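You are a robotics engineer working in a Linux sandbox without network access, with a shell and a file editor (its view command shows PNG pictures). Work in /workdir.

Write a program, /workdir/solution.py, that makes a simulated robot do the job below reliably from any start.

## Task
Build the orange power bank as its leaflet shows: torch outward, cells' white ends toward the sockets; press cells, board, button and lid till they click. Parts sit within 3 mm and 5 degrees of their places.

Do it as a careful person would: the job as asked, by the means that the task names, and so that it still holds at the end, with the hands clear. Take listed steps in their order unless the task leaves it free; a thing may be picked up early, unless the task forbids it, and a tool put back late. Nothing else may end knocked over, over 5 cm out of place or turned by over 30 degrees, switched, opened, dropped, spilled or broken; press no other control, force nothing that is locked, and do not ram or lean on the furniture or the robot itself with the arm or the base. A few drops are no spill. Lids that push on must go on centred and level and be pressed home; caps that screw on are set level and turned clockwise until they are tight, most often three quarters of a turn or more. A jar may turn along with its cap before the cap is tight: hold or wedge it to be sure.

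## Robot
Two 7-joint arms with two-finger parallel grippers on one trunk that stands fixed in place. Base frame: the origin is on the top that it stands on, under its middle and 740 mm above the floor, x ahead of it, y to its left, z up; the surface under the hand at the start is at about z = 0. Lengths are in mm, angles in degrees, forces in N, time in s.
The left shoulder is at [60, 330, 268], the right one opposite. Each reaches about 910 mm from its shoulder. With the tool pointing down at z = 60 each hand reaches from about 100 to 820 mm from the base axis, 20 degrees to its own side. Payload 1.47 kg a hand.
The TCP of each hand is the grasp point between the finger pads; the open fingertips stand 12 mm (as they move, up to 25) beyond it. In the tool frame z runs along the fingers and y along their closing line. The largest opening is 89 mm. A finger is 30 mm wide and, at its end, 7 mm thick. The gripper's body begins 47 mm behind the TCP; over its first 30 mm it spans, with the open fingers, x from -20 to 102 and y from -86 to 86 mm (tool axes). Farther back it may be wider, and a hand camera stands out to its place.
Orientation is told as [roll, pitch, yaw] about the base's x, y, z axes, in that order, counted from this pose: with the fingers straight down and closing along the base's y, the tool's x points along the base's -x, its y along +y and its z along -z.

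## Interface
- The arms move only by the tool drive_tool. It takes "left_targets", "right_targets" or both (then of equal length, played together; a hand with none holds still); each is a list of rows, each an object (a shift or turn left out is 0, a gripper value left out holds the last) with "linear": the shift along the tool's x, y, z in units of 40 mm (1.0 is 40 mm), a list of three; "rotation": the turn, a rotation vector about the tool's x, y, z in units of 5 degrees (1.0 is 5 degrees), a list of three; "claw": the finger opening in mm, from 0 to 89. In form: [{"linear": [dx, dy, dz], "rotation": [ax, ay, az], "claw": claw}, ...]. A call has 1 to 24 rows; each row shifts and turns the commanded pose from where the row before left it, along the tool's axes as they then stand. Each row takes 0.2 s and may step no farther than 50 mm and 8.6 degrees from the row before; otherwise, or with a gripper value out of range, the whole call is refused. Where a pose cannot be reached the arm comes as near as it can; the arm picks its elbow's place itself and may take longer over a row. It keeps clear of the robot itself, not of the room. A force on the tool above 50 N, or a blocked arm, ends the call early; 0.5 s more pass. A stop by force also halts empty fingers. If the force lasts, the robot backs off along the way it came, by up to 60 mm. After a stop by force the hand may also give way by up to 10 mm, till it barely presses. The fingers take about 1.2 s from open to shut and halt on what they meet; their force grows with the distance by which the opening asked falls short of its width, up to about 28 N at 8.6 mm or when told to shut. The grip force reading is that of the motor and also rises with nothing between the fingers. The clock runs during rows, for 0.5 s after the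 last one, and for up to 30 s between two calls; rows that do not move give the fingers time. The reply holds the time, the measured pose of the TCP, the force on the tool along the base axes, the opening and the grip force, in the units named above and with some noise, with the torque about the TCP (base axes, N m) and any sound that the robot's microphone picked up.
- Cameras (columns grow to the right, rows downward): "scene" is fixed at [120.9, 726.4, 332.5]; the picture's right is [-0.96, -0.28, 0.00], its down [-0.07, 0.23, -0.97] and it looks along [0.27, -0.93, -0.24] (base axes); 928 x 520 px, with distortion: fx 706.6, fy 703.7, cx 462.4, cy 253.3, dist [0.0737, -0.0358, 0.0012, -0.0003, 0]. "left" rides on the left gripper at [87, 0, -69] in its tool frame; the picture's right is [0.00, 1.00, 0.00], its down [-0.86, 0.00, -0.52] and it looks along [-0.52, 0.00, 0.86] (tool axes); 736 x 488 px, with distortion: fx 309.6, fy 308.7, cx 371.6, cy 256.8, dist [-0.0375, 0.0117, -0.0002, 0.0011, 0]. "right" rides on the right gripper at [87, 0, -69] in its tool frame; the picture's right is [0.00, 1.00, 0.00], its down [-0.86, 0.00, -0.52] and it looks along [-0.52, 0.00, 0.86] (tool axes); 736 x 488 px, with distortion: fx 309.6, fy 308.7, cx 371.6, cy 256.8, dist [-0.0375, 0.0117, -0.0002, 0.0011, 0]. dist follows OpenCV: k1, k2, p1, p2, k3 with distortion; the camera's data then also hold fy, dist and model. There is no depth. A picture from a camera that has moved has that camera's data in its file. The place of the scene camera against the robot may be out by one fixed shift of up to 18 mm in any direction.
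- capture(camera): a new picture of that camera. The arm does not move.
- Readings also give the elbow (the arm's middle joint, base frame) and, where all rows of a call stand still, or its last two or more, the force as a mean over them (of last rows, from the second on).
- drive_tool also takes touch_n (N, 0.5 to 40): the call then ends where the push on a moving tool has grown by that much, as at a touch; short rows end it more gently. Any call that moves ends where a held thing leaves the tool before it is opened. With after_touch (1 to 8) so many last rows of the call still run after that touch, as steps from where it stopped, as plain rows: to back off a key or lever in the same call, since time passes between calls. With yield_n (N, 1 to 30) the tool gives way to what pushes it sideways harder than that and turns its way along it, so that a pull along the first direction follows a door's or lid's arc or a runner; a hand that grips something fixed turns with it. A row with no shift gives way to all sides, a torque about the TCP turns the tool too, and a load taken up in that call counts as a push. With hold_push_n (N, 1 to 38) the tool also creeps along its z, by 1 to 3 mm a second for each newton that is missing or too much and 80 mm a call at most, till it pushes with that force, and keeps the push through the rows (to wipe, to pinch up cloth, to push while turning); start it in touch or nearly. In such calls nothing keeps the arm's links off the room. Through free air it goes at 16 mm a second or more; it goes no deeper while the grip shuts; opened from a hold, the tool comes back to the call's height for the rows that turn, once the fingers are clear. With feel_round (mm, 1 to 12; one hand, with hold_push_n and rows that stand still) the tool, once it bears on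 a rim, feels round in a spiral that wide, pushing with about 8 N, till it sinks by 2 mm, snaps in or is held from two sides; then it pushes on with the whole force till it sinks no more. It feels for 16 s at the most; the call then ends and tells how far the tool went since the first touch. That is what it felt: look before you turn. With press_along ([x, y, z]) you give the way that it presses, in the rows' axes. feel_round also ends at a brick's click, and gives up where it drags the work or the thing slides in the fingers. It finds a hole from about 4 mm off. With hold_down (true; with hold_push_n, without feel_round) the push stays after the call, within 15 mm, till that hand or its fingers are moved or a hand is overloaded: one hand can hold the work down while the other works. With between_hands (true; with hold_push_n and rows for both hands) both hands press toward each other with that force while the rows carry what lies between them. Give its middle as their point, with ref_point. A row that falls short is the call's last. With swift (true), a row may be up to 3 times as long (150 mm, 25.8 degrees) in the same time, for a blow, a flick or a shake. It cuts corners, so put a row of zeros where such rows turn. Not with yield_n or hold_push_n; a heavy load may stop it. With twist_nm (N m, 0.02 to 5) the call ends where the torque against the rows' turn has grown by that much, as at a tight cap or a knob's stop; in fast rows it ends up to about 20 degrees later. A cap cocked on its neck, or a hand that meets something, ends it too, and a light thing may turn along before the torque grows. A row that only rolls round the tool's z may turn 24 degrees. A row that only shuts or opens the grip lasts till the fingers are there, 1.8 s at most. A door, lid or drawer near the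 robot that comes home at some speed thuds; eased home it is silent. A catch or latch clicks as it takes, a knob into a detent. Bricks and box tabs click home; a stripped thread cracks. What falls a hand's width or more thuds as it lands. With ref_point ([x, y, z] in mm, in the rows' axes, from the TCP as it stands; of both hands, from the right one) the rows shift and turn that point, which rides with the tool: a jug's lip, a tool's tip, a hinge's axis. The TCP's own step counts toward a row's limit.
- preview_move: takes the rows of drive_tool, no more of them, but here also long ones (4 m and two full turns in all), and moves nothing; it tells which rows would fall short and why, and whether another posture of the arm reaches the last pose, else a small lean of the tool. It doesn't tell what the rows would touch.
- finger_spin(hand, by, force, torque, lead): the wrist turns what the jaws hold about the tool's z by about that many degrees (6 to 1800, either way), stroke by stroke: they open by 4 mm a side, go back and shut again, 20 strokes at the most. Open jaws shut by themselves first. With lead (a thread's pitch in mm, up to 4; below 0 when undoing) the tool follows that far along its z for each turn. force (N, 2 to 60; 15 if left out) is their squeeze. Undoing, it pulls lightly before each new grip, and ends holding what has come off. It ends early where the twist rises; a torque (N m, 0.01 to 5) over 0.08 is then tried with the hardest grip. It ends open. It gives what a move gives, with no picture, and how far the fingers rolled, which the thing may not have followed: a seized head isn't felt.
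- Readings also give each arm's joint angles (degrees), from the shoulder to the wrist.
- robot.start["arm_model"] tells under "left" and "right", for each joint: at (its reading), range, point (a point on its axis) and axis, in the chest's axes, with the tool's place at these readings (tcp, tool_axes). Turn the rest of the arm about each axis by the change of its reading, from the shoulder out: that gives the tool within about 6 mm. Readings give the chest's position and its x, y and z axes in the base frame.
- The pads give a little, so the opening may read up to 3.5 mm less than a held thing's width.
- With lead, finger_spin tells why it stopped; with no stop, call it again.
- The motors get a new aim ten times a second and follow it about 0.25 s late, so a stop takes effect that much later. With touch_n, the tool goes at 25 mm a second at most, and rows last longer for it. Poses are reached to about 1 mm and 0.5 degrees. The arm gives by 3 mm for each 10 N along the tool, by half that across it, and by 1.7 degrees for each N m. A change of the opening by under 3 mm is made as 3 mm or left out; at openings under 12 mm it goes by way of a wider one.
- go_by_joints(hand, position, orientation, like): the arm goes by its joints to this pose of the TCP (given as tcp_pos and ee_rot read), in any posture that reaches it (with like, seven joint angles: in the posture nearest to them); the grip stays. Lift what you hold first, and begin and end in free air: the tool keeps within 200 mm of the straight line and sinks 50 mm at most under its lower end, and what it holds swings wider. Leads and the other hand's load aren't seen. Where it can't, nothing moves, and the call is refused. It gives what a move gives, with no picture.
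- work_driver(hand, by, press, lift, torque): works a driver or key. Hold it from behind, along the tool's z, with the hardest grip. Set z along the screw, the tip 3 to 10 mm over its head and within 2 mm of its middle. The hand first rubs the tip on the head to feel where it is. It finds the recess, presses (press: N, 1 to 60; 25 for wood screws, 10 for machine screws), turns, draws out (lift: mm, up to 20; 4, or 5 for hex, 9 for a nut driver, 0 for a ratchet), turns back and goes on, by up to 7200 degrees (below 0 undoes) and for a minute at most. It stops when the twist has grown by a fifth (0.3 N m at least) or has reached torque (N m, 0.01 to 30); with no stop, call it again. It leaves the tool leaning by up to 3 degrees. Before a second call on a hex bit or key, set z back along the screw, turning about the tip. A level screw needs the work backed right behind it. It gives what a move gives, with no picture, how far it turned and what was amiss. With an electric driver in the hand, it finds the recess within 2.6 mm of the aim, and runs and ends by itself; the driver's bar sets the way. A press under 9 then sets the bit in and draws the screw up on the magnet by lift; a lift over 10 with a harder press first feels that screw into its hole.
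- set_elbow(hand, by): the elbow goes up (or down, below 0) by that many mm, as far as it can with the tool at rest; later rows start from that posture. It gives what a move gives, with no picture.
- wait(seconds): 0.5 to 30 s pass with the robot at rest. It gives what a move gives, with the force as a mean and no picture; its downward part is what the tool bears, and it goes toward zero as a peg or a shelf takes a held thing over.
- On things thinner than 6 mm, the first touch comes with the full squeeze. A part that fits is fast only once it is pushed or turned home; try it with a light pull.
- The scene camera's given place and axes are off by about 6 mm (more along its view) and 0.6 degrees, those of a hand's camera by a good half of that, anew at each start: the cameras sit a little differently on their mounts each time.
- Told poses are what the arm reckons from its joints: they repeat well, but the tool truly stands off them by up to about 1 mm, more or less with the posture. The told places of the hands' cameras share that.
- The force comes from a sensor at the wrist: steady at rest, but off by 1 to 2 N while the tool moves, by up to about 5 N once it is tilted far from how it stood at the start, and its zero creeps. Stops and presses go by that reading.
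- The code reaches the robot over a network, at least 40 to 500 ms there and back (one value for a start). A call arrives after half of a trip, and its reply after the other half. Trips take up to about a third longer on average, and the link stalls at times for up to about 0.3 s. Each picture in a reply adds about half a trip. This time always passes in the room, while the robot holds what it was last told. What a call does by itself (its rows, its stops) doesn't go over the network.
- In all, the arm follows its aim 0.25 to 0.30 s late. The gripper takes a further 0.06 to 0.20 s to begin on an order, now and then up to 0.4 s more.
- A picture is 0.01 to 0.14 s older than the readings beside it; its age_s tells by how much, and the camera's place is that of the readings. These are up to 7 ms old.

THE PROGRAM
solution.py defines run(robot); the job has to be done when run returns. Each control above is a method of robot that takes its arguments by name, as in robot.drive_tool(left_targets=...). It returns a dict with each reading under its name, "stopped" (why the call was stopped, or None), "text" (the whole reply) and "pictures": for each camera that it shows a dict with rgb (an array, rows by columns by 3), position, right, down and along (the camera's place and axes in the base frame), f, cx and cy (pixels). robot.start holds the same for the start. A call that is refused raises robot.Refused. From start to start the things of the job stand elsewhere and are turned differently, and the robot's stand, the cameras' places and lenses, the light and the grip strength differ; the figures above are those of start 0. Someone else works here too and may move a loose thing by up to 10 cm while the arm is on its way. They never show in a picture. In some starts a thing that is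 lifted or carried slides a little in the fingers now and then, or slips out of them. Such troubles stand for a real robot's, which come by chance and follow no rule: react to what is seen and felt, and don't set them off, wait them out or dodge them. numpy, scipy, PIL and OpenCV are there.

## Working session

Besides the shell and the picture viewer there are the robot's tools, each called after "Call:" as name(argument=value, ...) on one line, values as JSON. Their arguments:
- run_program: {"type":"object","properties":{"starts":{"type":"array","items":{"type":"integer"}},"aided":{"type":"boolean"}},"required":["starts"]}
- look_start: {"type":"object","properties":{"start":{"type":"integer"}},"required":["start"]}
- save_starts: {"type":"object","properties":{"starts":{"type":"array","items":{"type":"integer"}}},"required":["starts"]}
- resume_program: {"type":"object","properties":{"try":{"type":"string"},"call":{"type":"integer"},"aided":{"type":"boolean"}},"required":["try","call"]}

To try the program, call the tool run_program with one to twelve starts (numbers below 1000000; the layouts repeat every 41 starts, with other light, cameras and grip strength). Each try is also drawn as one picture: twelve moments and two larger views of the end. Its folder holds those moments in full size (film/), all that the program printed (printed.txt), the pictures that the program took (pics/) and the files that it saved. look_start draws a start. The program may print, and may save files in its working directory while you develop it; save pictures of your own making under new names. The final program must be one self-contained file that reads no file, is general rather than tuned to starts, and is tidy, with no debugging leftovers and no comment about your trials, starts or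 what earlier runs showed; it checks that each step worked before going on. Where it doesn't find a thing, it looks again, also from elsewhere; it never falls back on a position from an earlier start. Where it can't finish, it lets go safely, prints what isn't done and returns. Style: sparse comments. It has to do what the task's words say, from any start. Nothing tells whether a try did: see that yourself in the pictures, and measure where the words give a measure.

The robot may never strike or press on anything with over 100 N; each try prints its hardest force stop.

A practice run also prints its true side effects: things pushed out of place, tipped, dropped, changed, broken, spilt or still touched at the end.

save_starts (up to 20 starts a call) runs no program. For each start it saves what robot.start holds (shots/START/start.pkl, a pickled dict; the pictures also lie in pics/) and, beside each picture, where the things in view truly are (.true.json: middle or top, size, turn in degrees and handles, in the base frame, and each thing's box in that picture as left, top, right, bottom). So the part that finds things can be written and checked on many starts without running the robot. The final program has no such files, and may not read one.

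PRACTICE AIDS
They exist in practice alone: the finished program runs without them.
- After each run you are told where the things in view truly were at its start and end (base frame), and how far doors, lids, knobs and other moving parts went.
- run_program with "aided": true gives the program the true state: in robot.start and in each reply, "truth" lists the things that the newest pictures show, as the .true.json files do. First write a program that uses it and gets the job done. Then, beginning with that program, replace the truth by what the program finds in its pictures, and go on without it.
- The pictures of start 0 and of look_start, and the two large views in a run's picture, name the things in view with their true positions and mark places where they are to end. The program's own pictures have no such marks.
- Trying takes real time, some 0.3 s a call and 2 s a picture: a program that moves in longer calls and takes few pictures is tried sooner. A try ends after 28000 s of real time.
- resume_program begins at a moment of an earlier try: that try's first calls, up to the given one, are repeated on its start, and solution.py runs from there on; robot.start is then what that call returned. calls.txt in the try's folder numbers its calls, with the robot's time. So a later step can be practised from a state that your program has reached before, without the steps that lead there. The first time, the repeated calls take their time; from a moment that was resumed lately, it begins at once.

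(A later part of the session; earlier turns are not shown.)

```bash
cd /workdir && cat src/d_parts.py; cat src/g_run.py; cat dev/sum.sh; cat dev/s.py
```

```text
# ---------------------------------------------------------------- parts (x runs from the torch to the sockets)

RIM, FLOOR, PEDESTAL = 11.35, 2.25, 9.1
SLOTS = {"torch plate": -90.45, "contact plate": -16.82, "socket plate": 90.45}
BAYS = (-53.05, 19.45)
LANE = 11.12
CELL_RADIUS, BUTTON_X, BOARD_X = 9.25, 63.07, 71.57
LEAN = 15  # of the hand, to lay a cell in beside its neighbour
STEEP = 57  # of the hand, to take a lying part so that it can be stood up
SIDES = (-1, 1)


def tip_of(opening):
    """How far the fingertips stand beyond the TCP."""
    return np.sqrt(55 ** 2 - (opening / 2 - 9) ** 2) - 30.04


FINGER_SEAT = twist(np.array([0.42, 0.05, -0.55, 0.06, -0.57, 0.02]))


@functools.lru_cache(40)
def finger_shape(opening):
    tip, half = tip_of(opening), opening / 2 + 0.15
    solids, links = [], []
    for s in SIDES:
        solids += [slab((tip - 38.3, tip - 0.3), (-15.1, 15.1), 4.1, (s * half, s * (half + 1.75)), 1, "black", 3),
                   slab((tip - 40, tip), (-16, 16), 3.1, (s * (half + 1.75), s * (half + 6.75)), 1, "black", 3),
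                   box((-7.6, 7.6), (s * (half + 6.75), s * (half + 13.85)), (tip - 10.65, tip - 60), "black")]
        links += [box((-20, 18.5), (s * (half + 3), s * (half + 30)), (tip - 38, tip - 80)),
                  box((-20, 18.5), (s * (half - 1), s * (half + 45)), (tip - 46, tip - 80))]
    return Shape(solids, 1.5, links)


def shell_shape():
    inner = (-20.75, 20.75)
    solids = [box((-94, 94), inner, (0, FLOOR)), box((55.05, 86.1), (-15, 15), (0, PEDESTAL))]
    for s in SIDES:
        solids += [box((-94, 94), (s * 20.75, s * 23.2), (0, RIM)), box((s * 92.2, s * 94), inner, (0, 5.2))]
        solids += [box((t * 92.2, t * 94), (s * 18.1, s * 20.75), (0, RIM)) for t in SIDES]
        y, z = s * 11.35, (1, FLOOR + 0.12)
        for plus, minus in ((-31, -77.15), (41.5, -4.65)):
            solids += [box((plus - 6.55, plus + 6.55), (y - 1.3, y + 1.3), z, "ink"),
                       box((plus - 1.3, plus + 1.3), (y - 6.55, y + 6.55), z, "ink"),
                       box((minus - 4.27, minus + 4.27), (y - 1.3, y + 1.3), z, "ink")]
    ribs = (((-88.7, -86.1), RIM), ((-20, -18.5), 10), ((-15.13, -13.6), 10), ((52.5, 55.05), RIM), ((86.1, 88.7), PEDESTAL))
    solids += [box(x, inner, (0, top)) for x, top in ribs]
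    solids += [box(x, (-1.5, 1.5), (0, RIM)) for x in ((-86.1, -20), (-13.6, 52.5))]
    tabs = [box(x, (s * 6, s * 16), (4, 16)) for x in ((-86.4, -85.6), (52.2, 53.2)) for s in SIDES]
    return Shape(solids, 2.5, tabs)


def lid_shape():
    solids = [box((-94, 94), (-23.2, 23.2), (12.6, 15)), drum(6.88, (14, 15.1), 2, "ink", (BUTTON_X, 0))]
    for s in SIDES:
        solids += [box((-94, 94), (s * 20.75, s * 23.2), (0, 12.6)), box((s * 92.2, s * 94), (-18.1, 18.1), (9, 12.6))]
        solids += [box((t * 92.2, t * 94), (s * 18.1, s * 20.75), (0, 12.6)) for t in SIDES]
    return Shape(solids, 2.0)


def plate_shape(paint):
    return Shape([Solid([(-20.27, 0), (20.27, 0), (20.27, 19.1), (18.37, 21), (-18.37, 21), (-20.27, 19.1)], -1.24, 1.24, 0, paint)], 1.0)


SHAPES = {
    "shell": shell_shape(), "lid": lid_shape(),
    "torch plate": plate_shape("white"), "contact plate": plate_shape("blue"), "socket plate": plate_shape("black"),
    "cell": Shape([drum(CELL_RADIUS, (-32, 21.2), 0, "green"), drum(CELL_RADIUS + 0.1, (21.2, 32), 0, "white")], 1.5),
    "board": Shape([box((-15.5, 13.6), (-19.5, 19.5), (0, 1.55), "red"), box((-12.05, -4.95), (-3.5, 3.5), (1, 3.6), "ink"),
                    box((-12.9, -6.2), (9.15, 15.8), (1, 5.5), "ink")]
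                   + [box((0.1, 15), (s * 2.46, s * 15.5), (1.5, 8.2), "ink") for s in SIDES], 1.0),
    "button": Shape([drum(6.1, (0, 13.5), 2, "yellow")], 1.5),
    "pad": Shape([box((-32, 32), (-19.5, 19.5), (0, 3), "grey")], 1.5),
    "cell rest": Shape([box((-30, 30), (-75, 75), (0, 4), "white")], 3.0, [box((s * 20, s * 27), (-69, 69), (0, 6.5)) for s in SIDES]),
    "plate rest": Shape([box((-52, 52), (-26, 26), (0, 4), "grey")]
                        + [box((x - 4, x + 4), (-23, 23), (0, 10), "grey") for x in (-38, 0, 38)], 3.0),
    "board rest": Shape([box((-24, 24), (-28, 28), (0, 3), "white"), box((-12, 12), (-15, 15), (0, 12.5), "white")], 3.0),
    "pad rest": Shape([box((-35, 35), (-52, 52), (0, 3), "white")]
                      + [box((-29, 29), (y - 14, y + 14), (0, 12.5), "white") for y in (-31, 31)], 3.0),
    "arm base": Shape([drum(65, (0, 14), 2, "white"), drum(54, (0, 300), 2, "white")], 50.0),
    "mast": Shape([drum(54, (0, 70), 2, "grey")], 50.0),
}

# A part that has fallen over is a kind of its own, with z up. It is righted, or brought a step nearer to that,
# by a turn that takes its -x end down; a part that is let go short of level drops the rest of the way.
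HALF_TURN = flat(0, 0, 0, 180)
PLATE_LAID = frame((-10.5, 0, 1.24), turn_about(1, 90))
Fallen = collections.namedtuple("Fallen", "part laid turn marks")
FALLEN = {
    "lying torch plate": Fallen("torch plate", PLATE_LAID, 90, [drum(6.3, (2, 2.6), 2, "ink", (3, 0)), drum(4.6, (2, 2.9), 2, "yellow", (3, 0))]),
    "prone torch plate": Fallen("torch plate", PLATE_LAID @ HALF_TURN, 90, []),
    "lying contact plate": Fallen("contact plate", PLATE_LAID, 90, [box((-2.3, 7.6), (s * 6.1, s * 16.1), (2, 2.6), "ink") for s in SIDES]),
    "lying socket plate": Fallen("socket plate", PLATE_LAID, 90, [box((-2, 4.2), (s * 2.2, s * 15.7), (2, 2.6), "ink") for s in SIDES]),
    "prone board": Fallen("board", frame((0, 0, 8.2), turn_about(1, 180)), 108, []),
    "lying button": Fallen("button", frame((-6.75, 0, 6.1), turn_about(1, 90)), 78, []),
    "upturned button": Fallen("button", frame((0, 0, 13.5), turn_about(1, 180)), 66, []),
}
SHAPES.update((kind, Shape([solid.moved(f.laid) for solid in SHAPES[f.part].solids] + f.marks, 1.0)) for kind, f in FALLEN.items())
ROUND_TOPPED = Shape([drum(radius, span, 0, "yellow", (0, 6.1)) for radius, span in ((6.1, (-6.75, 5.6)), (5.1, (5.6, 6.75)))], 0.7)
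ON_END = frame((0, 10.5, 20.27), turn_about(0, 90))


# ---------------------------------------------------------------- grasps

class Grasp:
    """The tool's pose in a part's frame. Those that are not direct serve only to bring a part to a better spot.

    With a probe, the fingers go up to that much deeper, till they touch what the part lies on."""

    def __init__(self, width, tips, yaw, shift=0.0, lean=0.0, direct=True, price=0.0, probe=0.0, aside=0.0):
        corner = 12.5 * abs(np.sin(np.radians(lean)))
        self.tips = frame((shift, 0, tips + corner)) @ down(0, 0, 0, yaw) @ frame((aside, 0, 0), turn_about(1, lean))
        self.pose = self.tips @ frame((0, 0, -tip_of(width)))
        self.width, self.direct, self.probe = width, direct, probe
        self.price = price + abs(lean) + 0.04 * lean ** 2


def grasps_of(kind):
    ways, leans = (0, 180), (0, -12, 12, -24, 24)
    if kind in SLOTS:
        return [Grasp(2.5, tips - abs(lean) / 20, yaw, 0, lean, price=10 * (tips - 11)) for tips in (11, 14) for yaw in (-90, 90) for lean in leans]
    if kind == "lying button":
        return [Grasp(12.2, 2.8, 0, -4, STEEP)] + [
            Grasp(width, 2, yaw + way, 0, lean, False, abs(aside), 0, aside + 6 * np.sign(lean))
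            for width, yaw in ((12.2, 0), (13.5, 90)) for way in ways for lean in leans for aside in ((0, 4 * np.sign(lean)) if lean else (0, -9, 9))]
    if kind == "upturned button":
        return [Grasp(12.2, 2.8, 0, -6, STEEP)] + [Grasp(12.2, 5.5, yaw, 7.5, 0, False) for yaw in ways]
    if kind in FALLEN:
        long, short, shift = (39, 30, 2.5) if kind == "prone board" else (40.5, 21, -1.5)
        return ([Grasp(long, 3.5, 0, shift, STEEP, probe=4.5)]
                + [Grasp(width, 2.8, yaw + way, 0, lean, False, abs(aside), 4.5, aside + 12.5 * np.sign(lean))
                   for width, yaw, reach in ((long, 0, 6), (short, 90, 14)) for way in ways
                   for lean in (0, -15, 15, -30, 30, 45) for aside in (0, -reach, reach)])
    if kind == "cell":
        return ([Grasp(18.5, -2.2, yaw, shift, 0, price=abs(shift)) for yaw in ways for shift in (0, -13, 13)]
                + [Grasp(18.5, -6, yaw, shift, lean, False, abs(shift)) for yaw in ways for shift in (0, -24, 24)
                   for lean in (0, -18, 18, -32, 32)]
                + [Grasp(64, -5, yaw, 0, lean, False, 10) for yaw in (-90, 90) for lean in (0, -25, 25)])
    if kind == "board":
        return ([Grasp(31, 3, yaw, -0.7, lean, lean == 0) for yaw in ways for lean in (0, -10, 10)]
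                + [Grasp(31, 5, yaw, shift, 0, False, 20) for yaw in ways for shift in (-0.7, 11, 18)]
                + [Grasp(31, 2.5, yaw, 7.5, lean, False, 0, 0, 9 * np.sign(lean)) for yaw in ways for lean in (-20, 20, -32, 32)]
                + [Grasp(30.5, 2.3, yaw, 0, 0, False, 60 + abs(aside), 4.5, aside) for yaw in (-90, 90) for aside in (0, -12, 12)])
    if kind == "button":
        return ([Grasp(12.2, 5.5, yaw, 7.5) for yaw in ways]
                + [Grasp(12.2, 2.5, 0, 0, lean, False) for lean in (0, -18, 18, -32, 32, 45)])
    if kind == "pad":
        return ([Grasp(39, -3 - abs(lean) / 20, 0, 0, lean) for lean in leans]
                + [Grasp(39, 2.8, 0, shift, 0, True, 60 + abs(shift), 5) for shift in (0, -14, 14)]
                + [Grasp(64, 2.8, 90, 0, 0, False, 70 + abs(aside), 5, aside) for aside in (0, -10, 10)])
    return ([Grasp(46.4, 3, yaw, shift, lean, price=abs(shift)) for yaw in ways for shift in (0, -30, 30) for lean in leans]
            + [Grasp(46.4, tips, yaw, shift, 0, False, abs(shift) + 4 * tips) for tips in (6, 10) for yaw in ways
               for shift in (0, -50, 50, -72, 72) if kind == "lid"])


POINTING = [Grasp(0, 0, yaw, 0, lean) for lean in (0, -12, 12, -24, 24) for yaw in (0, 180)]


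def twins_of(kind):
    """Turns that leave a part looking the same, each with a price."""
    if kind == "cell":
        return [(frame(rot=turn_about(0, a)), 2 * abs(a)) for a in (0, -8, 8, -LEAN, LEAN)]
    turns = range(0, 360, 30) if kind in ("button", "upturned button") else (0, 180) if kind == "pad" else (0,)
    return [(flat(0, 0, 0, a), 0) for a in turns]


class Thing:
    """A stray thing may lean on others. Sure is the weight of what has shown which way round it lies."""

    def __init__(self, kind, pose, stray=False, sure=0.05):
        self.kind, self.pose, self.stray, self.sure, self.shape = kind, pose, stray, sure, SHAPES[kind]
        self.part = FALLEN[kind].part if kind in FALLEN else kind

    def play(self, shift, height, turn):
        """How far off the pose may be, along and about its own axes."""
        half = np.ptp(self.shape.corners, axis=0) / 2
        lean = np.minimum(3 * height, 100 * height / half[[1, 0]]) if self.stray else (0, 4 * (self.kind in SLOTS) + (self.kind == "cell"))
        spin = (0, 1, 1) if self.kind in ("cell", "lying button") else self.part != "button"
        return np.r_[shift, shift, height, np.maximum(np.r_[lean, turn] * spin, 0.02)]

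    def foot(self, pose):
        """The middle of the edge that is lowest in this pose."""
        return self.shape.corners[np.argmin(apply(pose, self.shape.corners)[:, 2])] * [1, 0, 1]

    def standing(self):
        turn = frame(rot=turn_about(1, -FALLEN[self.kind].turn))
        return turn @ frame(-self.foot(turn))

    def put_at(self, pose):
        """The thing as it is after it has been let go in this pose."""
        if self.kind not in FALLEN or tilt_of(pose) < 45:
            return Thing(self.kind, pose, sure=self.sure)
        thing = Thing(self.part, pose @ FALLEN[self.kind].laid)
        if self.kind == "upturned button":
            thing = Thing("lying button", thing.pose @ inv(FALLEN["lying button"].laid), sure=1)
        foot, yaw = thing.foot(thing.pose), np.degrees(np.arctan2(-thing.pose[0, 1], thing.pose[1, 1]))
        thing.pose = flat(*apply(thing.pose, foot)[:2], 0, yaw) @ flat(-foot[0], 0)
        return thing


FIXTURES = [Thing("mast", flat(0, 0))] + [Thing("arm base", flat(*SHOULDER[hand][:2])) for hand in HANDS]


class Load:
    """A part in a hand; the offset is its pose in the tool's frame."""

    def __init__(self, hand, thing, grasp, offset, width):
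        self.hand, self.thing, self.grasp, self.offset, self.width = hand, thing, grasp, offset, width

    def balls(self):
        corners = self.thing.shape.corners
        low, high = corners.min(0), corners.max(0)
        spots = [(x, y, low[2] + 4) for x in np.linspace(low[0] + 4, high[0] - 4, 4) for y in (low[1] + 4, high[1] - 4)]
        return [(*p, 5) for p in apply(self.offset, spots)]

    def gone(self, width, grip):
        return width < self.width - min(4, 0.5 * self.width) or (width < self.width - 0.7 and grip < 1)


STEPS = ([(kind, flat(x, 0, FLOOR)) for kind, x in SLOTS.items()]
         + [("cell", flat(x, s * LANE, FLOOR + CELL_RADIUS + 0.2)) for x in BAYS for s in SIDES]
         + [("board", flat(BOARD_X, 0, PEDESTAL)), ("button", flat(BUTTON_X, 0, PEDESTAL + 3.6))]
         + [("pad", flat(x, 0, FLOOR + 2 * CELL_RADIUS + 0.2)) for x in BAYS] + [("lid", flat(0, 0, RIM))])
MISTAKES = {"shell": [HALF_TURN], "cell": [flat(-10.8, 0, 0, 180)]}  # poses that look much alike from afar
RESTING = {"cell": CELL_RADIUS}
RACK = {"torch plate": flat(-38, 0, 4), "contact plate": flat(0, 0, 4), "socket plate": flat(38, 0, 4)}
PRESS_SPOTS = {"cell": [(x, 0, CELL_RADIUS) for x in (0, 0, 1, 12, -12)], "board": [(x, 0, 8.2) for x in (0, -8, 4)],
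               "button": [(0, 0, 13.5)] * 2, "lid": [(x, 0, 15) for x in (0, -45, 35)]}

# entry: height over its seat at which a part meets the shell. proud: how far it may stand up when let go.
# slide: the least shift in the fingers that the camera can tell. leeway: how far off it may lie before it is pressed.
Manner = collections.namedtuple("Manner", "entry proud slide leeway nudges")
ROUND_ABOUT = [(0, 0), (0, 0), (1.2, 0), (-1.2, 0), (0, 1.2), (0, -1.2), (2.4, 0), (-2.4, 0)]
ALONG_SLOT = [(0, 0), (0, 3), (0, -3), (0, 0), (0, 6), (0, -6)]
ALONG_BAY = [(0, 0), (1.3, 0), (-1.3, 0), (2.8, 0), (-2.8, 0), (0, 0)]
MANNERS = {kind: Manner(RIM - FLOOR + 2, 5, 3, 3, ALONG_SLOT) for kind in SLOTS}
MANNERS.update(cell=Manner(RIM - FLOOR, 5.5, 2, 4, ALONG_BAY), board=Manner(3.5, 3.3, 2.2, 2.2, ROUND_ABOUT),
               button=Manner(2, 3.5, 2.5, 2.3, ROUND_ABOUT), pad=Manner(1, 4, np.inf, 2, ROUND_ABOUT),
               lid=Manner(14.5, 2.8, 0.8, 3, [(0, 0), (0, 0), (0, 0.6), (0, -0.6)]))


def run(robot):
    builder = Builder(robot)
    try:
        builder.build()
        print("The power bank is built.")
    except (Trouble, robot.Refused) as error:
        print("Not finished: %s. Still to fit: %s." % (error, ", ".join(kind for kind, _ in builder.todo)))
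    builder.withdraw()
# sum.sh run : unusual notes of every start
for d in $(ls -d /workdir/runs/$1_* | sort -t t -k3 -n); do echo "== ${d##*/} $(tail -1 $d/printed.txt | cut -c1-80) ref:$(grep -c ^REF $d/log.txt) downs:$(grep -c ' down ' $d/log.txt) touches:$(grep -c '[0-9] touch ' $d/log.txt)"; grep -E '^ODD|^>> #[0-9]+ (DROP|SLIDE|slid|again|stock [0-9]+ (0|1 \{.[a-z])|plan (relay|shell))' $d/log.txt | sed -E 's/^>> //; s/ +/ /g' | cut -c1-150 | head -${H:-12}; done
# usage: s.py run scale crop|- n n n
exec(open('/workdir/dev/lib.py').read())
import os
if os.path.exists('pics/t.png'): os.remove('pics/t.png')
S=shots_of(sys.argv[1]); sc=float(sys.argv[2]); crop=(0,0,736,488) if sys.argv[3]=='-' else tuple(map(int,sys.argv[3].split(','))); ims=[]
for a in sys.argv[4:]:
    raw=a.endswith('r'); n=max(k for k in S if k<=int(a.rstrip('r'))); sh=shot_from(*S[n])
    items=[] if raw else [(SHAPES[k],b) for w,k,_,b in sh.m['fits']]
    x0,y0,x1,y1=crop; im=cv2.resize((255*(sh.rgb[y0:y1,x0:x1]/255)**.8).astype('u1'),None,fx=sc,fy=sc,interpolation=cv2.INTER_CUBIC)
    for k,(shape,pose) in enumerate(items):
        for u in visible_edges(sh,shape,pose)[1]: cv2.circle(im,tuple((((u-[x0,y0]+.5)*sc-.5)*16).astype(int).tolist()),10,[(0,255,0),(255,0,255),(255,255,0)][k%3],-1,cv2.LINE_AA,4)
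    cv2.putText(im,str(n),(4,16),0,.55,(255,255,0),2); ims.append(im)
save('pics/t.png',montage(ims))
```

```bash
cd /workdir && grep -E '^>>' runs/054_start92/log.txt | sed -E 's/ +/ /g' | awk '{n=substr($2,2)+0; if (n>=250) print}' | cut -c1-190 | head -120
```

```text
>> #252 touch cell [-0.35 -1.16 0.47 0.1 0. 0.21] [-0.3 0.1 0.8] 
>> #255 pressed cell [-0.55 -1.05 0.67 0.4 -0.1 0.21] (array([-1.8, 1.6, 11.5]), 1) 
>> #257 ==== STEP 6 cell real 395s
>> #257 plan cell left cost 114 price 0 [220.12 136.93] lift 6.0
>> #266 sight cell [-0.32 0.54 -1.24 0. -0.49 -0.67] 0.73 | true-fit [-0.4 0.3 0.7] -0 tilt 0
>> #266 way cell 1.76 []
>> #269 shut cell [-0.47 -0.06 -0.08 -0.1 -0.21 0.01] (18.3, 20.8, array([-0.3, -0.1, 0.3])) 
>> #276 load cell [ 0.17 0.02 0.06 -0. 1.16 -0.01] 0.75 | true-fit [-0.5 0.1 0.9] 0 tilt 6
>> #276 shell [ 0.85 1.38 -0.04 -0. -0.01 0.52] 0.97 | true-fit [ 0. -0.1 -0.7] 0 tilt 0
>> #279 shell [ 0.03 -0.11 0.31 0.01 -0.01 -0.05] 0.94 | true-fit [ 0. -0. -1.] 0 tilt 0
>> #281 down cell [-0.04 1.05 -5.28 -0. -0.06 -0.15] 6.0 
>> #287 shell [-0.64 0.4 -0.41 0. 0.01 0.05] 0.9 | true-fit [ 0.7 -0.4 -0.6] 0 tilt 0
>> #287 check cell [ 0.21 -0.46 -0.27 -0. 0.65 0.24] 0.96 | true-fit [ 0. -0.8 0.3] -0 tilt 5
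>> #287 paint cell 0.89
>> #292 touch cell [ 0.38 -1.36 -0.07 -0.1 -0.1 0.02] [-0.5 0. 1. ] 
>> #292 pressed cell [ 0.38 -1.36 -0.07 -0.1 -0.1 0.02] (array([-0.5, 0. , 1. ]), 1) 
>> #294 ==== STEP 7 board real 440s
>> #294 plan board left cost 37 price 0 [ 299.56 -254.99] lift 0.0
>> #303 sight board [ 0.7 0.21 -0.43 -0. 0. -0.68] 0.86 | true-fit [-0.4 -0.3 0.6] 0 tilt 0
>> #303 way board 1.73 []
>> #306 shut board [-0.11 0. -0.9 -0.2 -0. 0.05] (31.6, 24.8, array([-0.2, 0.1, 0.9])) 
>> #313 load board [ 0.5 -0.01 0.03 0.01 -0.72 0. ] 0.89 | true-fit [-1.1 -0.6 -0.1] 1 tilt 0
>> #313 shell [ 0.64 -0.08 0.1 0. -0. -0.03] 0.92 | true-fit [ 0. -0.3 -0.7] 0 tilt 0
>> #316 shell [-0.05 -0.43 -0.36 0. -0. 0.04] 0.97 | true-fit [ 0.1 0.1 -0.3] 0 tilt 0
>> #318 down board [ 0.51 0.6 -1.33 -0.1 -0. 0.12] -1.5 
>> #324 shell [ 0.92 0.02 0.43 -0. -0.01 -0.28] 0.96 | true-fit [-0.8 -0.9 -0.7] 0 tilt 0
>> #324 check board [-0.49 -0.19 0.3 0.12 0.04 0.2 ] 0.97 | true-fit [ 0.1 -0.3 0.9] 0 tilt 0
>> #324 paint board 0.59
>> #329 touch board [ 0.29 0.56 -1.26 -0.1 0. -0.16] [-0.4 -0.1 1.3] 
>> #334 pressed board [ 0.39 1.26 0.34 -0.7 0.4 -0.16] (array([-1.5, 2. , 15.4]), 1) 
>> #336 ==== STEP 8 button real 489s
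>> #336 plan button left cost 27 price 0 [ 369.45 -217.81] lift 0.0
>> #345 sight button [ 0.85 0.54 -0.86 -0. 0. -0. ] 0.79 | true-fit [-0. -0.4 0.9] 94 tilt 0
>> #348 shut button [ 0.11 0.01 -0.63 0.1 0.2 0.11] (11.9, 19.8, array([-0.1, -0.3, 0.3])) 
>> #355 load button [-1.11 0. -0.91 0. 1.68 0. ] 0.92 | true-fit [ 0.3 -0.5 2. ] 95 tilt 0
>> #355 shell [-0.19 0.1 -0.07 0. 0. -0.03] 0.95 | true-fit [-0.7 -0. -0.6] 0 tilt 0
>> #358 shell [ 0.26 -0.13 -0.12 0. 0.01 -0.04] 0.98 | true-fit [-0.9 0.1 -0.5] 0 tilt 0
>> #360 down button [ 0.2 0.35 -0.98 -0. 0.1 0.07] -1.5 
>> #366 shell [ 0.01 0.03 0.16 -0. -0. 0.1 ] 0.95 | true-fit [-0.9 -0.9 -0.7] 0 tilt 0
>> #366 check button [-0.19 -0.29 0.05 -0. 0. 0. ] 0.96 | true-fit [ 0.2 -0.3 1.6] 94 tilt 0
>> #366 paint button 0.97
>> #371 touch button [ 0.51 0.15 -2.1 -0. 0.1 0.18] [-0.2 0.1 1.3] 
>> #374 pressed button [ 0.31 0.55 -0.9 -0.2 0.3 0.18] (array([-1.1, 1.9, 9.6]), 1) 
>> #376 ==== STEP 9 pad real 534s
>> #376 plan pad left cost 61 price 18 [ 410.62 -301.96] lift 0.0
>> #385 sight pad [ 1.24 1.22 -0.84 -0. -0. 0.49] 0.77 | true-fit [-0.8 0.3 0.9] -0 tilt 0
>> #388 shut pad [ 0.24 -0.21 0.29 0.15 0. -0.22] (35.7, 5.9, array([-0.2, -0.1, 0.1])) 
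>> #395 load pad [ 5.1 -0.01 -1.22 0. -1.47 0. ] 0.69 | true-fit [ 4.4 -0.4 3.9] 0 tilt 0
>> #395 shell [-1.05 -0.25 0.17 -0. 0.01 -0.01] 1.0 | true-fit [ 0.1 -0.7 -0.9] 0 tilt 0
>> #398 shell [ 0.47 -0.15 -0.36 0. 0.02 -0.01] 1.0 | true-fit [-0.3 -0.5 -0.5] 0 tilt 0
>> #400 down pad [-0.67 -0.3 -0.63 0.05 0.1 -0.24] -0.0 
>> #406 shell [-0.14 -0.01 0.36 -0. 0.01 -0. ] 0.99 | true-fit [-0.2 -0.5 -0.9] 0 tilt 0
>> #406 check pad [-0.99 0.28 -0.91 -0.02 -0.03 0.34] 0.97 | true-fit [-0.2 -0.1 0.1] 180 tilt 0
>> #406 paint pad 0.68
>> #406 ==== STEP 10 pad real 576s
>> #406 plan pad left cost 95 price 18 [ 473.08 -304.76] lift 0.0
>> #415 sight pad [ 1.12 0.62 -0.49 -0. 0. 0.66] 0.74 | true-fit [-0.6 -0.1 0.6] -0 tilt 0
>> #418 shut pad [ 0.03 0.14 -0.56 -0.27 0. 0.14] (35.7, 4.6, array([-0.4, -0.2, 0.8])) 
>> #425 load pad [-0.1 0. -0.09 -0. 0.86 0. ] 0.62 | true-fit [-0.6 -0.4 0.4] 0 tilt 0
>> #425 load pad [ 7.86 0.04 -5.89 -0.02 -2.35 -0.1 ] 0.79 | true-fit [ 7.3 -0.3 6.2] 0 tilt 0
>> #425 shell [-0.89 0.17 0.28 0. -0.02 0.06] 0.89 | true-fit [ 0.7 -0.7 -1.1] 0 tilt 0
>> #428 shell [-3.47 0.03 -0.27 0. 0.01 -0.06] 0.84 | true-fit [ 4.2 -0.7 -0.9] 0 tilt 0
>> #430 down pad [ 0.31 0.66 -1.42 -0.25 -0.2 -0.24] -0.0 
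>> #436 shell [-6. 0.22 -0.1 0. 0. -0.03] 0.95 | true-fit [10.2 -1. -0.8] 0 tilt 0
>> #436 check pad [ 4.48 -0.53 0.33 0.04 0.58 0.04] 0.92 | true-fit [ 1.2 -0.3 -1. ] -180 tilt 3
>> #436 paint pad 0.25
>> #436 again the pad lies askew
>> #436 plan pad left cost 13 price 0 [ 294.77 -168.72] lift 0.0
>> #449 sight pad [-1.08 -0.01 0.15 -0.29 -2.86 -0.04] 0.92 | true-fit [ 0.1 -0.3 -1.2] 0 tilt 3
>> #452 shut pad [-0.24 -0.13 -0.78 -0.18 0.16 0.14] (36.0, 4.4, array([-0.4, -0.5, 0.8])) 
>> #459 load pad [ 3.1 0. -4.02 0. -2.39 -0.01] 0.79 | true-fit [3.4 0.4 4.3] -0 tilt 0
>> #459 shell [ 4.41 -0.28 -0.08 0. 0.01 0.09] 0.9 | true-fit [ 5.7 -0.7 -0.7] 0 tilt 0
>> #462 shell [-1.27 0.16 -0.25 -0. 0.01 -0.04] 0.93 | true-fit [ 7. -0.8 -0.4] 0 tilt 0
>> #464 down pad [ 0.17 0.72 -1.38 -0.1 -0.3 0.18] -0.0 
>> #470 shell [ 0.69 -0.06 0.19 0. 0.01 -0.01] 0.83 | true-fit [ 6.3 -0.8 -0.6] 0 tilt 0
>> #470 check pad [-0.17 -0.27 0.5 0.26 1.65 -0.08] 0.92 | true-fit [ 0. -0.4 -1.1] -180 tilt 3
>> #470 paint pad 0.82
>> #470 ==== STEP 11 lid real 660s
>> #470 plan lid left cost 32 price 0 [ 415.34 -119.21] lift 0.0
>> #480 sight lid [ 0.26 -0.1 -0.74 0. 0. 0.18] 0.86 | true-fit [-0.2 -0.5 0.8] -0 tilt 0
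>> #480 way lid 1.95 [np.float64(-0.51)]
>> #483 shut lid [ 0.13 0.14 -0.35 0.1 -0.1 -0.19] (46.4, 24.1, array([-0.6, -0.5, 0.5])) 
>> #498 load lid [ 0.35 -0.01 -0.52 0. -0.15 -0.03] 0.95 | true-fit [-0.6 -0.3 0.6] -0 tilt 0
>> #498 slid lid
>> #498 shell [ 6.92 -0.13 -0.32 0.02 0.02 0. ] 0.84 | true-fit [-0.6 -0.6 -0.3] 0 tilt 0
>> #504 down lid [ 1.7 -0.09 -1.47 0.1 0.25 0.11] -1 
>> #510 check lid [ 0.15 0.32 1.49 -0.09 0.64 -0.14] 1.0 | true-fit [-0.3 0.1 -0.2] 0 tilt 1
>> #510 paint lid 0.65
>> #515 touch lid [-0.19 0.5 -2.22 0.1 0.1 0.07] [-0.7 -0.3 1. ] 
>> #529 pressed lid [ 0.21 0.39 -0.92 -1.7 0.3 0.08] (array([-3.9, 6.4, 45.9]), 0) 
>> #535 touch lid [-0.49 0.05 -2.12 0.1 0.1 0.07] [-1. 0.1 1.3] 
>> #548 pressed lid [-0.19 0.85 -0.42 -1.7 1. -0.11] (array([-4.7, 7.1, 45.5]), 0) 
>> #554 touch lid [-1.19 0.2 -1.72 0.1 0.1 -0.03] [-0.7 0. 1. ] 
>> #567 pressed lid [ 0.01 0.8 -0.32 -1.5 0.1 0.28] (array([-5.6, 7.1, 45.3]), 0) 
>> #569 again the lid does not click
>> #569 plan relay left cost 5 price 0 [ 283.19 -168.4 ] lift 0.0
>> #582 sight lid [ 0.5 4.36 1.75 -0.18 0.51 0.27] 0.87 | true-fit [-0.7 0. -0.4] 0 tilt 1
>> #582 way lid 1.81 [np.float64(-0.21)]
>> #585 shut lid [-0.35 -0.06 -0.59 -0.02 0.01 -0.16] (46.4, 23.2, array([-0.6, 0.1, 0.4])) 
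>> #594 down lid [ 0.35 0.7 0.69 -0. 0.2 0.17] -4 
>> #603 shell [-7. 4.7 -0.02 -0. -0. 0.1 ] 0.59 | true-fit [ 6.8 -0.3 -0.3] 0 tilt 0
>> #603 again the shell is not where it was
>> #618 stock 4 1 {'pad': 1}
>> #631 stock 8 1 {}
>> #636 shell [-0.11 -0.26 0.46 0. 0. -0.08] 0.99 | true-fit [-0.3 -0.1 -0.5] 0 tilt 0
>> #636 check pad [-0.61 0.39 -0.4 -0.01 -0.22 0.23] 0.99 | true-fit [-0.6 -0.6 -0.1] 180 tilt 0
>> #636 paint pad 0.97
>> #636 ==== STEP 11 lid real 1058s
>> #642 shell [ 0.17 0.12 0.41 -0. 0.01 -0.02] 0.95 | true-fit [-0.5 -0.2 -0.9] 0 tilt 0
>> #642 check pad [ 1.46 0.52 -0.24 -0.05 0.69 -0.25] 0.68 | true-fit [-9.4 0.3 -0.6] 179 tilt 3
>> #642 paint pad 0.55
>> #648 shell [-0.19 -0.29 -0.07 0. 0. 0.01] 0.99 | true-fit [-0.3 0.1 -0.9] 0 tilt 0
>> #648 check pad [-0.63 0.4 -0.55 -0.01 -0.16 0.18] 0.99 | true-fit [-0.6 -0.4 -0.3] 180 tilt 0
>> #648 paint pad 0.63
>> #648 plan lid left cost 29 price 0 [275.21 -93.32] lift 0.0
>> #656 sight lid [ 0.04 -0.36 -0.77 -0. -0. -0.05] 0.98 | true-fit [-0.2 -0.3 1. ] -0 tilt 0
>> #656 way lid 2.04 [np.float64(-0.33)]
>> #659 shut lid [-0.04 0.21 -0.9 0. 0.1 0.05] (46.4, 27.6, array([-0.8, -0.1, 0.7])) 
>> #675 load lid [ 0.1 0. -0.23 -0. -0.03 0.04] 0.98 | true-fit [-0. 0.3 0.9] -0 tilt 0
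>> #675 shell [ 0.29 0.11 -0.44 0.04 0.05 0.02] 0.79 | true-fit [-0.6 -0.1 -0.4] 0 tilt 0
```

```bash
cd /workdir && python3 dev/s.py 054_start92 1 - 425 428 436 459 462 470 && cat dev/lib.py dev/off.py dev/dev.py
```

```text
import pickle,glob,json,sys,time
for f in ('a_kin','c_see','d_parts'): exec(open(f'/workdir/src/{f}.py').read())
np.set_printoptions(precision=2,suppress=True,linewidth=200)
def load(f,mount=None):
    p=pickle.load(open(f,'rb')); s=p['state']
    h=min(HANDS,key=lambda h:norm(np.array(s[h+'_tcp_pos'])-p['position']))
    sh=Shot(p,s[h+'_tcp_pos'],s[h+'_width'],NOMINAL_MOUNT if mount is None else mount); sh.hand=h; sh.name=f; sh.state=s
    return sh
def ortho(shot,T,x,y,z,res):
    a,b=np.meshgrid(np.arange(x[0],x[1],res)+res/2,np.arange(y[1],y[0],-res)-res/2)
    uv=shot.pixels(apply(T,np.stack([a,b,a*0+z],-1))).astype('f4')
    return np.clip(cv2.remap(shot.rgb,uv,None,cv2.INTER_CUBIC),0,255).astype('u1')
def save(f,im): cv2.imwrite(f,np.ascontiguousarray(im[...,::-1]))
def grid(im,x,y,res,step=10):
    im=np.ascontiguousarray(im)
    for v in np.arange(np.ceil(x[0]/step)*step,x[1],step):
        c=int((v-x[0])/res); cv2.line(im,(c,0),(c,8),(255,255,0)); cv2.putText(im,'%d'%v,(c-8,22),0,.4,(255,255,0))
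        for w in np.arange(np.ceil(y[0]/step)*step,y[1],step): cv2.circle(im,(c,int((y[1]-w)/res)),1,(255,255,0),-1)
    for w in np.arange(np.ceil(y[0]/step)*step,y[1],step):
        r=int((y[1]-w)/res); cv2.line(im,(0,r),(8,r),(255,255,0)); cv2.putText(im,'%d'%w,(10,r+4),0,.4,(255,255,0))
    return im
def overlay(shot,items,sc=3,crop=None,gam=1.0):
    pts=[]
    for shape,pose in items:
        i,uv,n,rim=visible_edges(shot,shape,pose); pts.append(uv)
    al=np.vstack(pts)
    if crop is None: crop=np.r_[np.maximum(al.min(0)-15,0),np.minimum(al.max(0)+15,shot.size)].astype(int)
    x0,y0,x1,y1=crop
    im=cv2.resize((255*(shot.rgb[y0:y1,x0:x1]/255)**gam).astype('u1'),None,fx=sc,fy=sc,interpolation=cv2.INTER_CUBIC)
    for k,uv in enumerate(pts):
        for u in uv: cv2.circle(im,tuple((((u-[x0,y0]+.5)*sc-.5)*16).astype(int).tolist()),14,[(0,255,0),(255,0,255),(255,255,0),(0,255,255)][k%4],-1,cv2.LINE_AA,4)
    return im
def montage(ims,W=1560):
    rows=[];cur=[]
    for im in ims:
        if cur and sum(i.shape[1] for i in cur)+im.shape[1]>W: rows.append(cur);cur=[]
        cur.append(im)
    rows.append(cur); R=[]
    for r in rows:
        h=max(i.shape[0] for i in r); R.append(np.hstack([cv2.copyMakeBorder(i,0,h-i.shape[0],0,2,0) for i in r]))
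    w=max(r.shape[1] for r in R)
    return np.vstack([cv2.copyMakeBorder(r,0,2,0,w-r.shape[1],0) for r in R])
def runof(r): return sorted(glob.glob('/workdir/runs/%03d_*'%int(r)))[0]
def shots_of(r):
    d=runof(r); meta=pickle.load(open(d+'/meta.pkl','rb')); files=sorted(glob.glob(d+'/pics/*.png'),key=lambda f:int(f.split('/')[-1].split('_')[0]))[-len(meta):]
    return {n:(f,m) for f,(n,m) in zip(files,sorted(meta.items()))}
def shot_from(f,m):
    p=json.load(open(f[:-4]+'.json')); p['rgb']=cv2.imread(f)[...,::-1]
    sh=Shot(p,m['tcp'],m['opening'],NOMINAL_MOUNT if m['mount'] is None else m['mount']); sh.blinds=[(finger_shape(round(sh.opening)),sh.tool@FINGER_SEAT,1.0)]; sh.m=m; sh.hand=m['hand']
    return sh
def runof(r): return sorted(glob.glob('/workdir/runs/%03d_*'%int(r)))[0] if str(r).isdigit() else '/workdir/runs/'+r
exec(open('/workdir/dev/lib.py').read())
for f in ('b_arms','e_find','f_job'): exec(open(f'/workdir/src/{f}.py').read())
def offline(run,n):
    m=pickle.load(open('/workdir/runs/%s/meta.pkl'%run,'rb')); m=m[max(k for k in m if k<=n)]
    B=Builder.__new__(Builder); things=[Thing(*t) for t in m['things']]; i=[t.kind for t in things].index('shell'); B.shell=things[i]
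    B.fitted=[Thing(*s) for s in STEPS[:len(things)-i-1]]; B.loose=[t for t in things[:i] if 'rest' not in t.kind and t.kind not in('mast','arm base')]; B.rests={t.kind:t for t in things[:i] if 'rest' in t.kind}
    B.todo=STEPS[len(B.fitted):]; B.barred=[]; B.hand=m['hand']; B.load=None; B.note=lambda *a:None
    B.state={h+'_joint angles':PARKED[h] for h in HANDS}
    if 'room' in m: B.room=Room(m['room'])
    else: S=shots_of(run); B.room=Room(np.array(mat_corner([shot_from(*S[k]) for k in S if S[k][1]['opening']<5][:3]))-[5,0])
    return B
import pickle, time, traceback
np.set_printoptions(precision=2,suppress=True,linewidth=200)
SKIP=('head pan','left_','right_','clock','chest','left joints','right joints','hardest','stops so','taken')
class Spy:
    def __init__(s,r): s.r=r; s.start=r.start; s.Refused=r.Refused; s.n=0; s.out=open('log.txt','w'); s.truth=r.start.get('truth',[])
    def __getattr__(s,n):
        f=getattr(s.r,n)
        def g(**k):
            try: o=f(**k)
            except s.Refused as e:
                s.out.write(f'REFUSED {n} {k} {e}\n'); raise
            s.n+=1
            if n=='capture': s.truth=o.get('truth',[])
            h=k.get('hand') or ('left' if 'left_targets' in k else 'right' if 'right_targets' in k else None)
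            extra=[l for l in o['text'].split('\n') if not l.startswith(SKIP)]
            line=f"#{s.n} {n} {h} {({a:b for a,b in k.items() if 'targets' not in a and a not in ('hand','position','orientation','like')})}"
            if h and 'clock' in o and n!='preview_move': line+=f" t={o['clock']} p={o[h+'_tcp_pos']} r={o[h+'_ee_rot']} F={o[h+'_ft_force']} M={o[h+'_moment']} w={o[h+'_width']} g={o[h+'_grasp_force']} q={o[h+'_joint angles']}"
            if 'like' in k: line+=f" dq={np.abs(np.array(k['like'])-o[h+'_joint angles']).max():.1f} like={np.round(k['like'],1).tolist()}"
            line+=f' {extra}' if extra else ''
            s.out.write(line+'\n'); s.out.flush()
            odd=[e for e in extra if not any(w in e for w in ('as much as was asked','every row is in reach','heard: snap'))]
            if odd and n!='capture': s.out.write(f'ODD #{s.n} {n} {h} {odd}\n')
            return o
        return g
NAMES={'bank shell':'shell','bank lid':'lid','torch plate':'torch plate','contact plate':'contact plate','socket plate':'socket plate','battery cell':'cell','red power board':'board','push button':'button','grey foam pad':'pad','cell rest':'cell rest','plate rest':'plate rest','board rest':'board rest','pad rest':'pad rest'}
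def true_things(truth):
    out=[]
    for t in truth:
        k=[v for n,v in NAMES.items() if n in t['name']]
        if k: out.append((Thing(k[0],flat(*t['centre'][:2],t['centre'][2]+.25 if k[0]=='cell' else t['foot_top_z'][0],t['yaw'])),t['tilt']))
    return out
class Dev(Builder):
    def __init__(s,robot):
        super().__init__(Spy(robot)); s.meta={}; s.t0=time.time(); Chart.note=lambda c,*a:s.note(*a)
    def say(s,*a):
        s.robot.out.write('>> #%d '%s.robot.n+' '.join(str(x) for x in a)+'\n'); s.robot.out.flush()
    def read(s,reply):
        load=s.load
        try: super().read(reply)
        finally:
            if load:
                tool=s.pose(load.hand); T=[t for t in reply.get('truth',[]) if any(n in t['name'] and v==load.thing.part for n,v in NAMES.items())]
                if T:
                    t=min(T,key=lambda t:norm(np.array(t['centre'])-tool[:3,3])); v=np.r_[apply(inv(tool),t['centre']),0*t['tilt']]
                    if not hasattr(load,'v'): load.v=v
                    if norm(v-load.v)>2.1 and norm((v-load.v)[:3])<40: s.say('SLIDE',load.thing.kind,v-load.v,'w',s.width(load.hand)); load.v=v
    def look(s,hand):
        sh=super().look(hand); sh.n=s.robot.n
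        s.meta[s.robot.n]=dict(room=(s.room.front,s.room.mat_right) if s.room else (511,-420),hand=hand,tcp=s.pose(hand)[:3,3],opening=s.width(hand),mount=s.mount.get(hand),truth=s.robot.truth,
            things=[(t.kind,t.pose) for t in (s.around() if s.shell else [])],load=s.load and (s.load.thing.kind,s.load.offset),fits=[])
        return sh
    def note(s,what,kind,a=None,b=None,c=None):
        if what in('find','confirm','hunt'): s.robot.out.write('   %s %s %.2f %.2f %s\n'%(what,kind,a,b,c[:3,3])); return
        if what=='plan':
            s.say(what,kind,*((a.hand,'cost %.0f price %.0f'%(a.cost,a.grasp.price),a.thing.pose[:2,3],'lift',a.put.lift) if a.hand else ('none',))); return
        if not isinstance(a,np.ndarray): s.say(what,kind,*[np.round(x,2) if isinstance(x,float) else x for x in (a,b,c) if x is not None]); return
        tr=''
        if what in('sight','shell','load','check'):
            s.meta[max(s.meta)]['fits'].append((what,kind or 'shell',a,b))
            T=[t for t in true_things(s.robot.truth) if t[0].kind==(FALLEN[kind].part if kind in FALLEN else kind or 'shell')]
            if T:
                t,tilt=min(T,key=lambda t:norm(t[0].pose[:3,3]-b[:3,3])); tr='| true-fit %s %.0f tilt %s'%((t.pose[:3,3]-b[:3,3]).round(1),wrap(yaw_of(t.pose)-yaw_of(b)),tilt)
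        s.say(what,kind,untwist(inv(a)@b),np.round(c,2) if isinstance(c,float) else c,tr)
    until=None
    def advance(s,trouble):
        if s.until and len(s.fitted)>=s.until: raise Trouble('until')
        if not trouble and s.shell:
            pickle.dump((s.mount,s.hand,[[(t.kind,t.pose) for t in L] for L in (s.loose,s.rests.values(),s.fitted,[s.shell])],(s.room.front,s.room.mat_right)),open('state%d.pkl'%len(s.fitted),'wb'))
            s.say('==== STEP',len(s.fitted),s.todo[0][0],'real %.0fs'%(time.time()-s.t0))
        super().advance(trouble)
    drops=()
    def take(s,plan):
        super().take(plan); i=len(s.fitted)
        if i in s.drops and plan.thing.kind!='shell':
            s.drops=[d for d in s.drops if d!=i]; h=plan.hand; u=s.dice.uniform()
            if u<0.3: s.line(h,raised(s.aim[h],-s.dice.uniform(0,15))); how='pick'
            else:
                q0=s.joints(h); way=find_way(s.room,h,q0,plan.put.posture,s.joints(other(h)),s.bulk(h),s.dice); f=min(1,(u-0.3)/0.6)*(len(way)-1); k=min(int(f),len(way)-2)
                s.travel(h,way[k]+(f-k)*(way[k+1]-way[k])); how='way %.2f'%(f/(len(way)-1))
            load,s.load=s.load,None; s.drive(h,[{'claw':plan.grasp.width+5},{},{},{},{}]); P=s.pose(h)
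            T=[t for t in s.state.get('truth',[]) if any(n in t['name'] and v==load.thing.part for n,v in NAMES.items())]
            t=min(T,key=lambda t:norm(np.array(t['centre'])-P[:3,3]),default=None)
            s.say('DROP',load.thing.kind,how,P[:3,3].round(),t and (t['centre'],t['tilt']))
            raise Slipped(load.thing.part,P@load.offset)
    def restore(s,f):
        s.mount,s.hand,L,c=pickle.loads(bytes.fromhex(EMBED)); s.loose,s.rests,s.fitted,(s.shell,)=[[Thing(*t) for t in l] for l in L]; s.room=Room(c); s.rests={t.kind:t for t in s.rests}
        s.todo=[st for st in STEPS if not any(t.kind==st[0] and norm((t.pose-st[1])[:3,3])<1 for t in s.fitted)]; s.stale=False
    def finish(s):
        pickle.dump(s.meta,open('meta.pkl','wb'))
def attempt(B,state=None,drops=(),seed=0,until=None):
    B.drops=drops; B.dice=np.random.default_rng(seed+int(abs(B.state['left_tcp_pos'][0]*10)))
    try:
        if state: B.restore(state)
        B.until=until
        B.build()
        print('DONE')
    except Trouble as e: print('TROUBLE',e)
    except Exception: print(traceback.format_exc()[-900:])
    finally: B.withdraw(); B.finish()
def from_meta(B):
    m=pickle.loads(bytes.fromhex(EMBED)); h=m['hand']; B.mount[h]=m['mount']; B.hand=h; B.room=Room(m['room'])
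    things=[Thing(*t) for t in m['things']]; i=[t.kind for t in things].index('shell'); B.shell=things[i]
    for w,k,a,b in m['fits']:
        if w=='shell': B.shell.pose=level(b)
    B.fitted=[Thing(*s) for s in STEPS[:len(things)-i-1]]; B.loose=[t for t in things[:i] if 'rest' not in t.kind and t.kind not in('mast','arm base')]; B.rests={t.kind:t for t in things[:i] if 'rest' in t.kind}
    if m['load']:
        k,off=m['load']; B.load=Load(h,Thing(k,B.pose(h)@off),min(grasps_of(k),key=lambda g:norm(untwist(g.pose@off))),off,B.width(h))
    return h
def extra(B): return [l for l in B.state['text'].split('\n') if not l.startswith(SKIP)]
```

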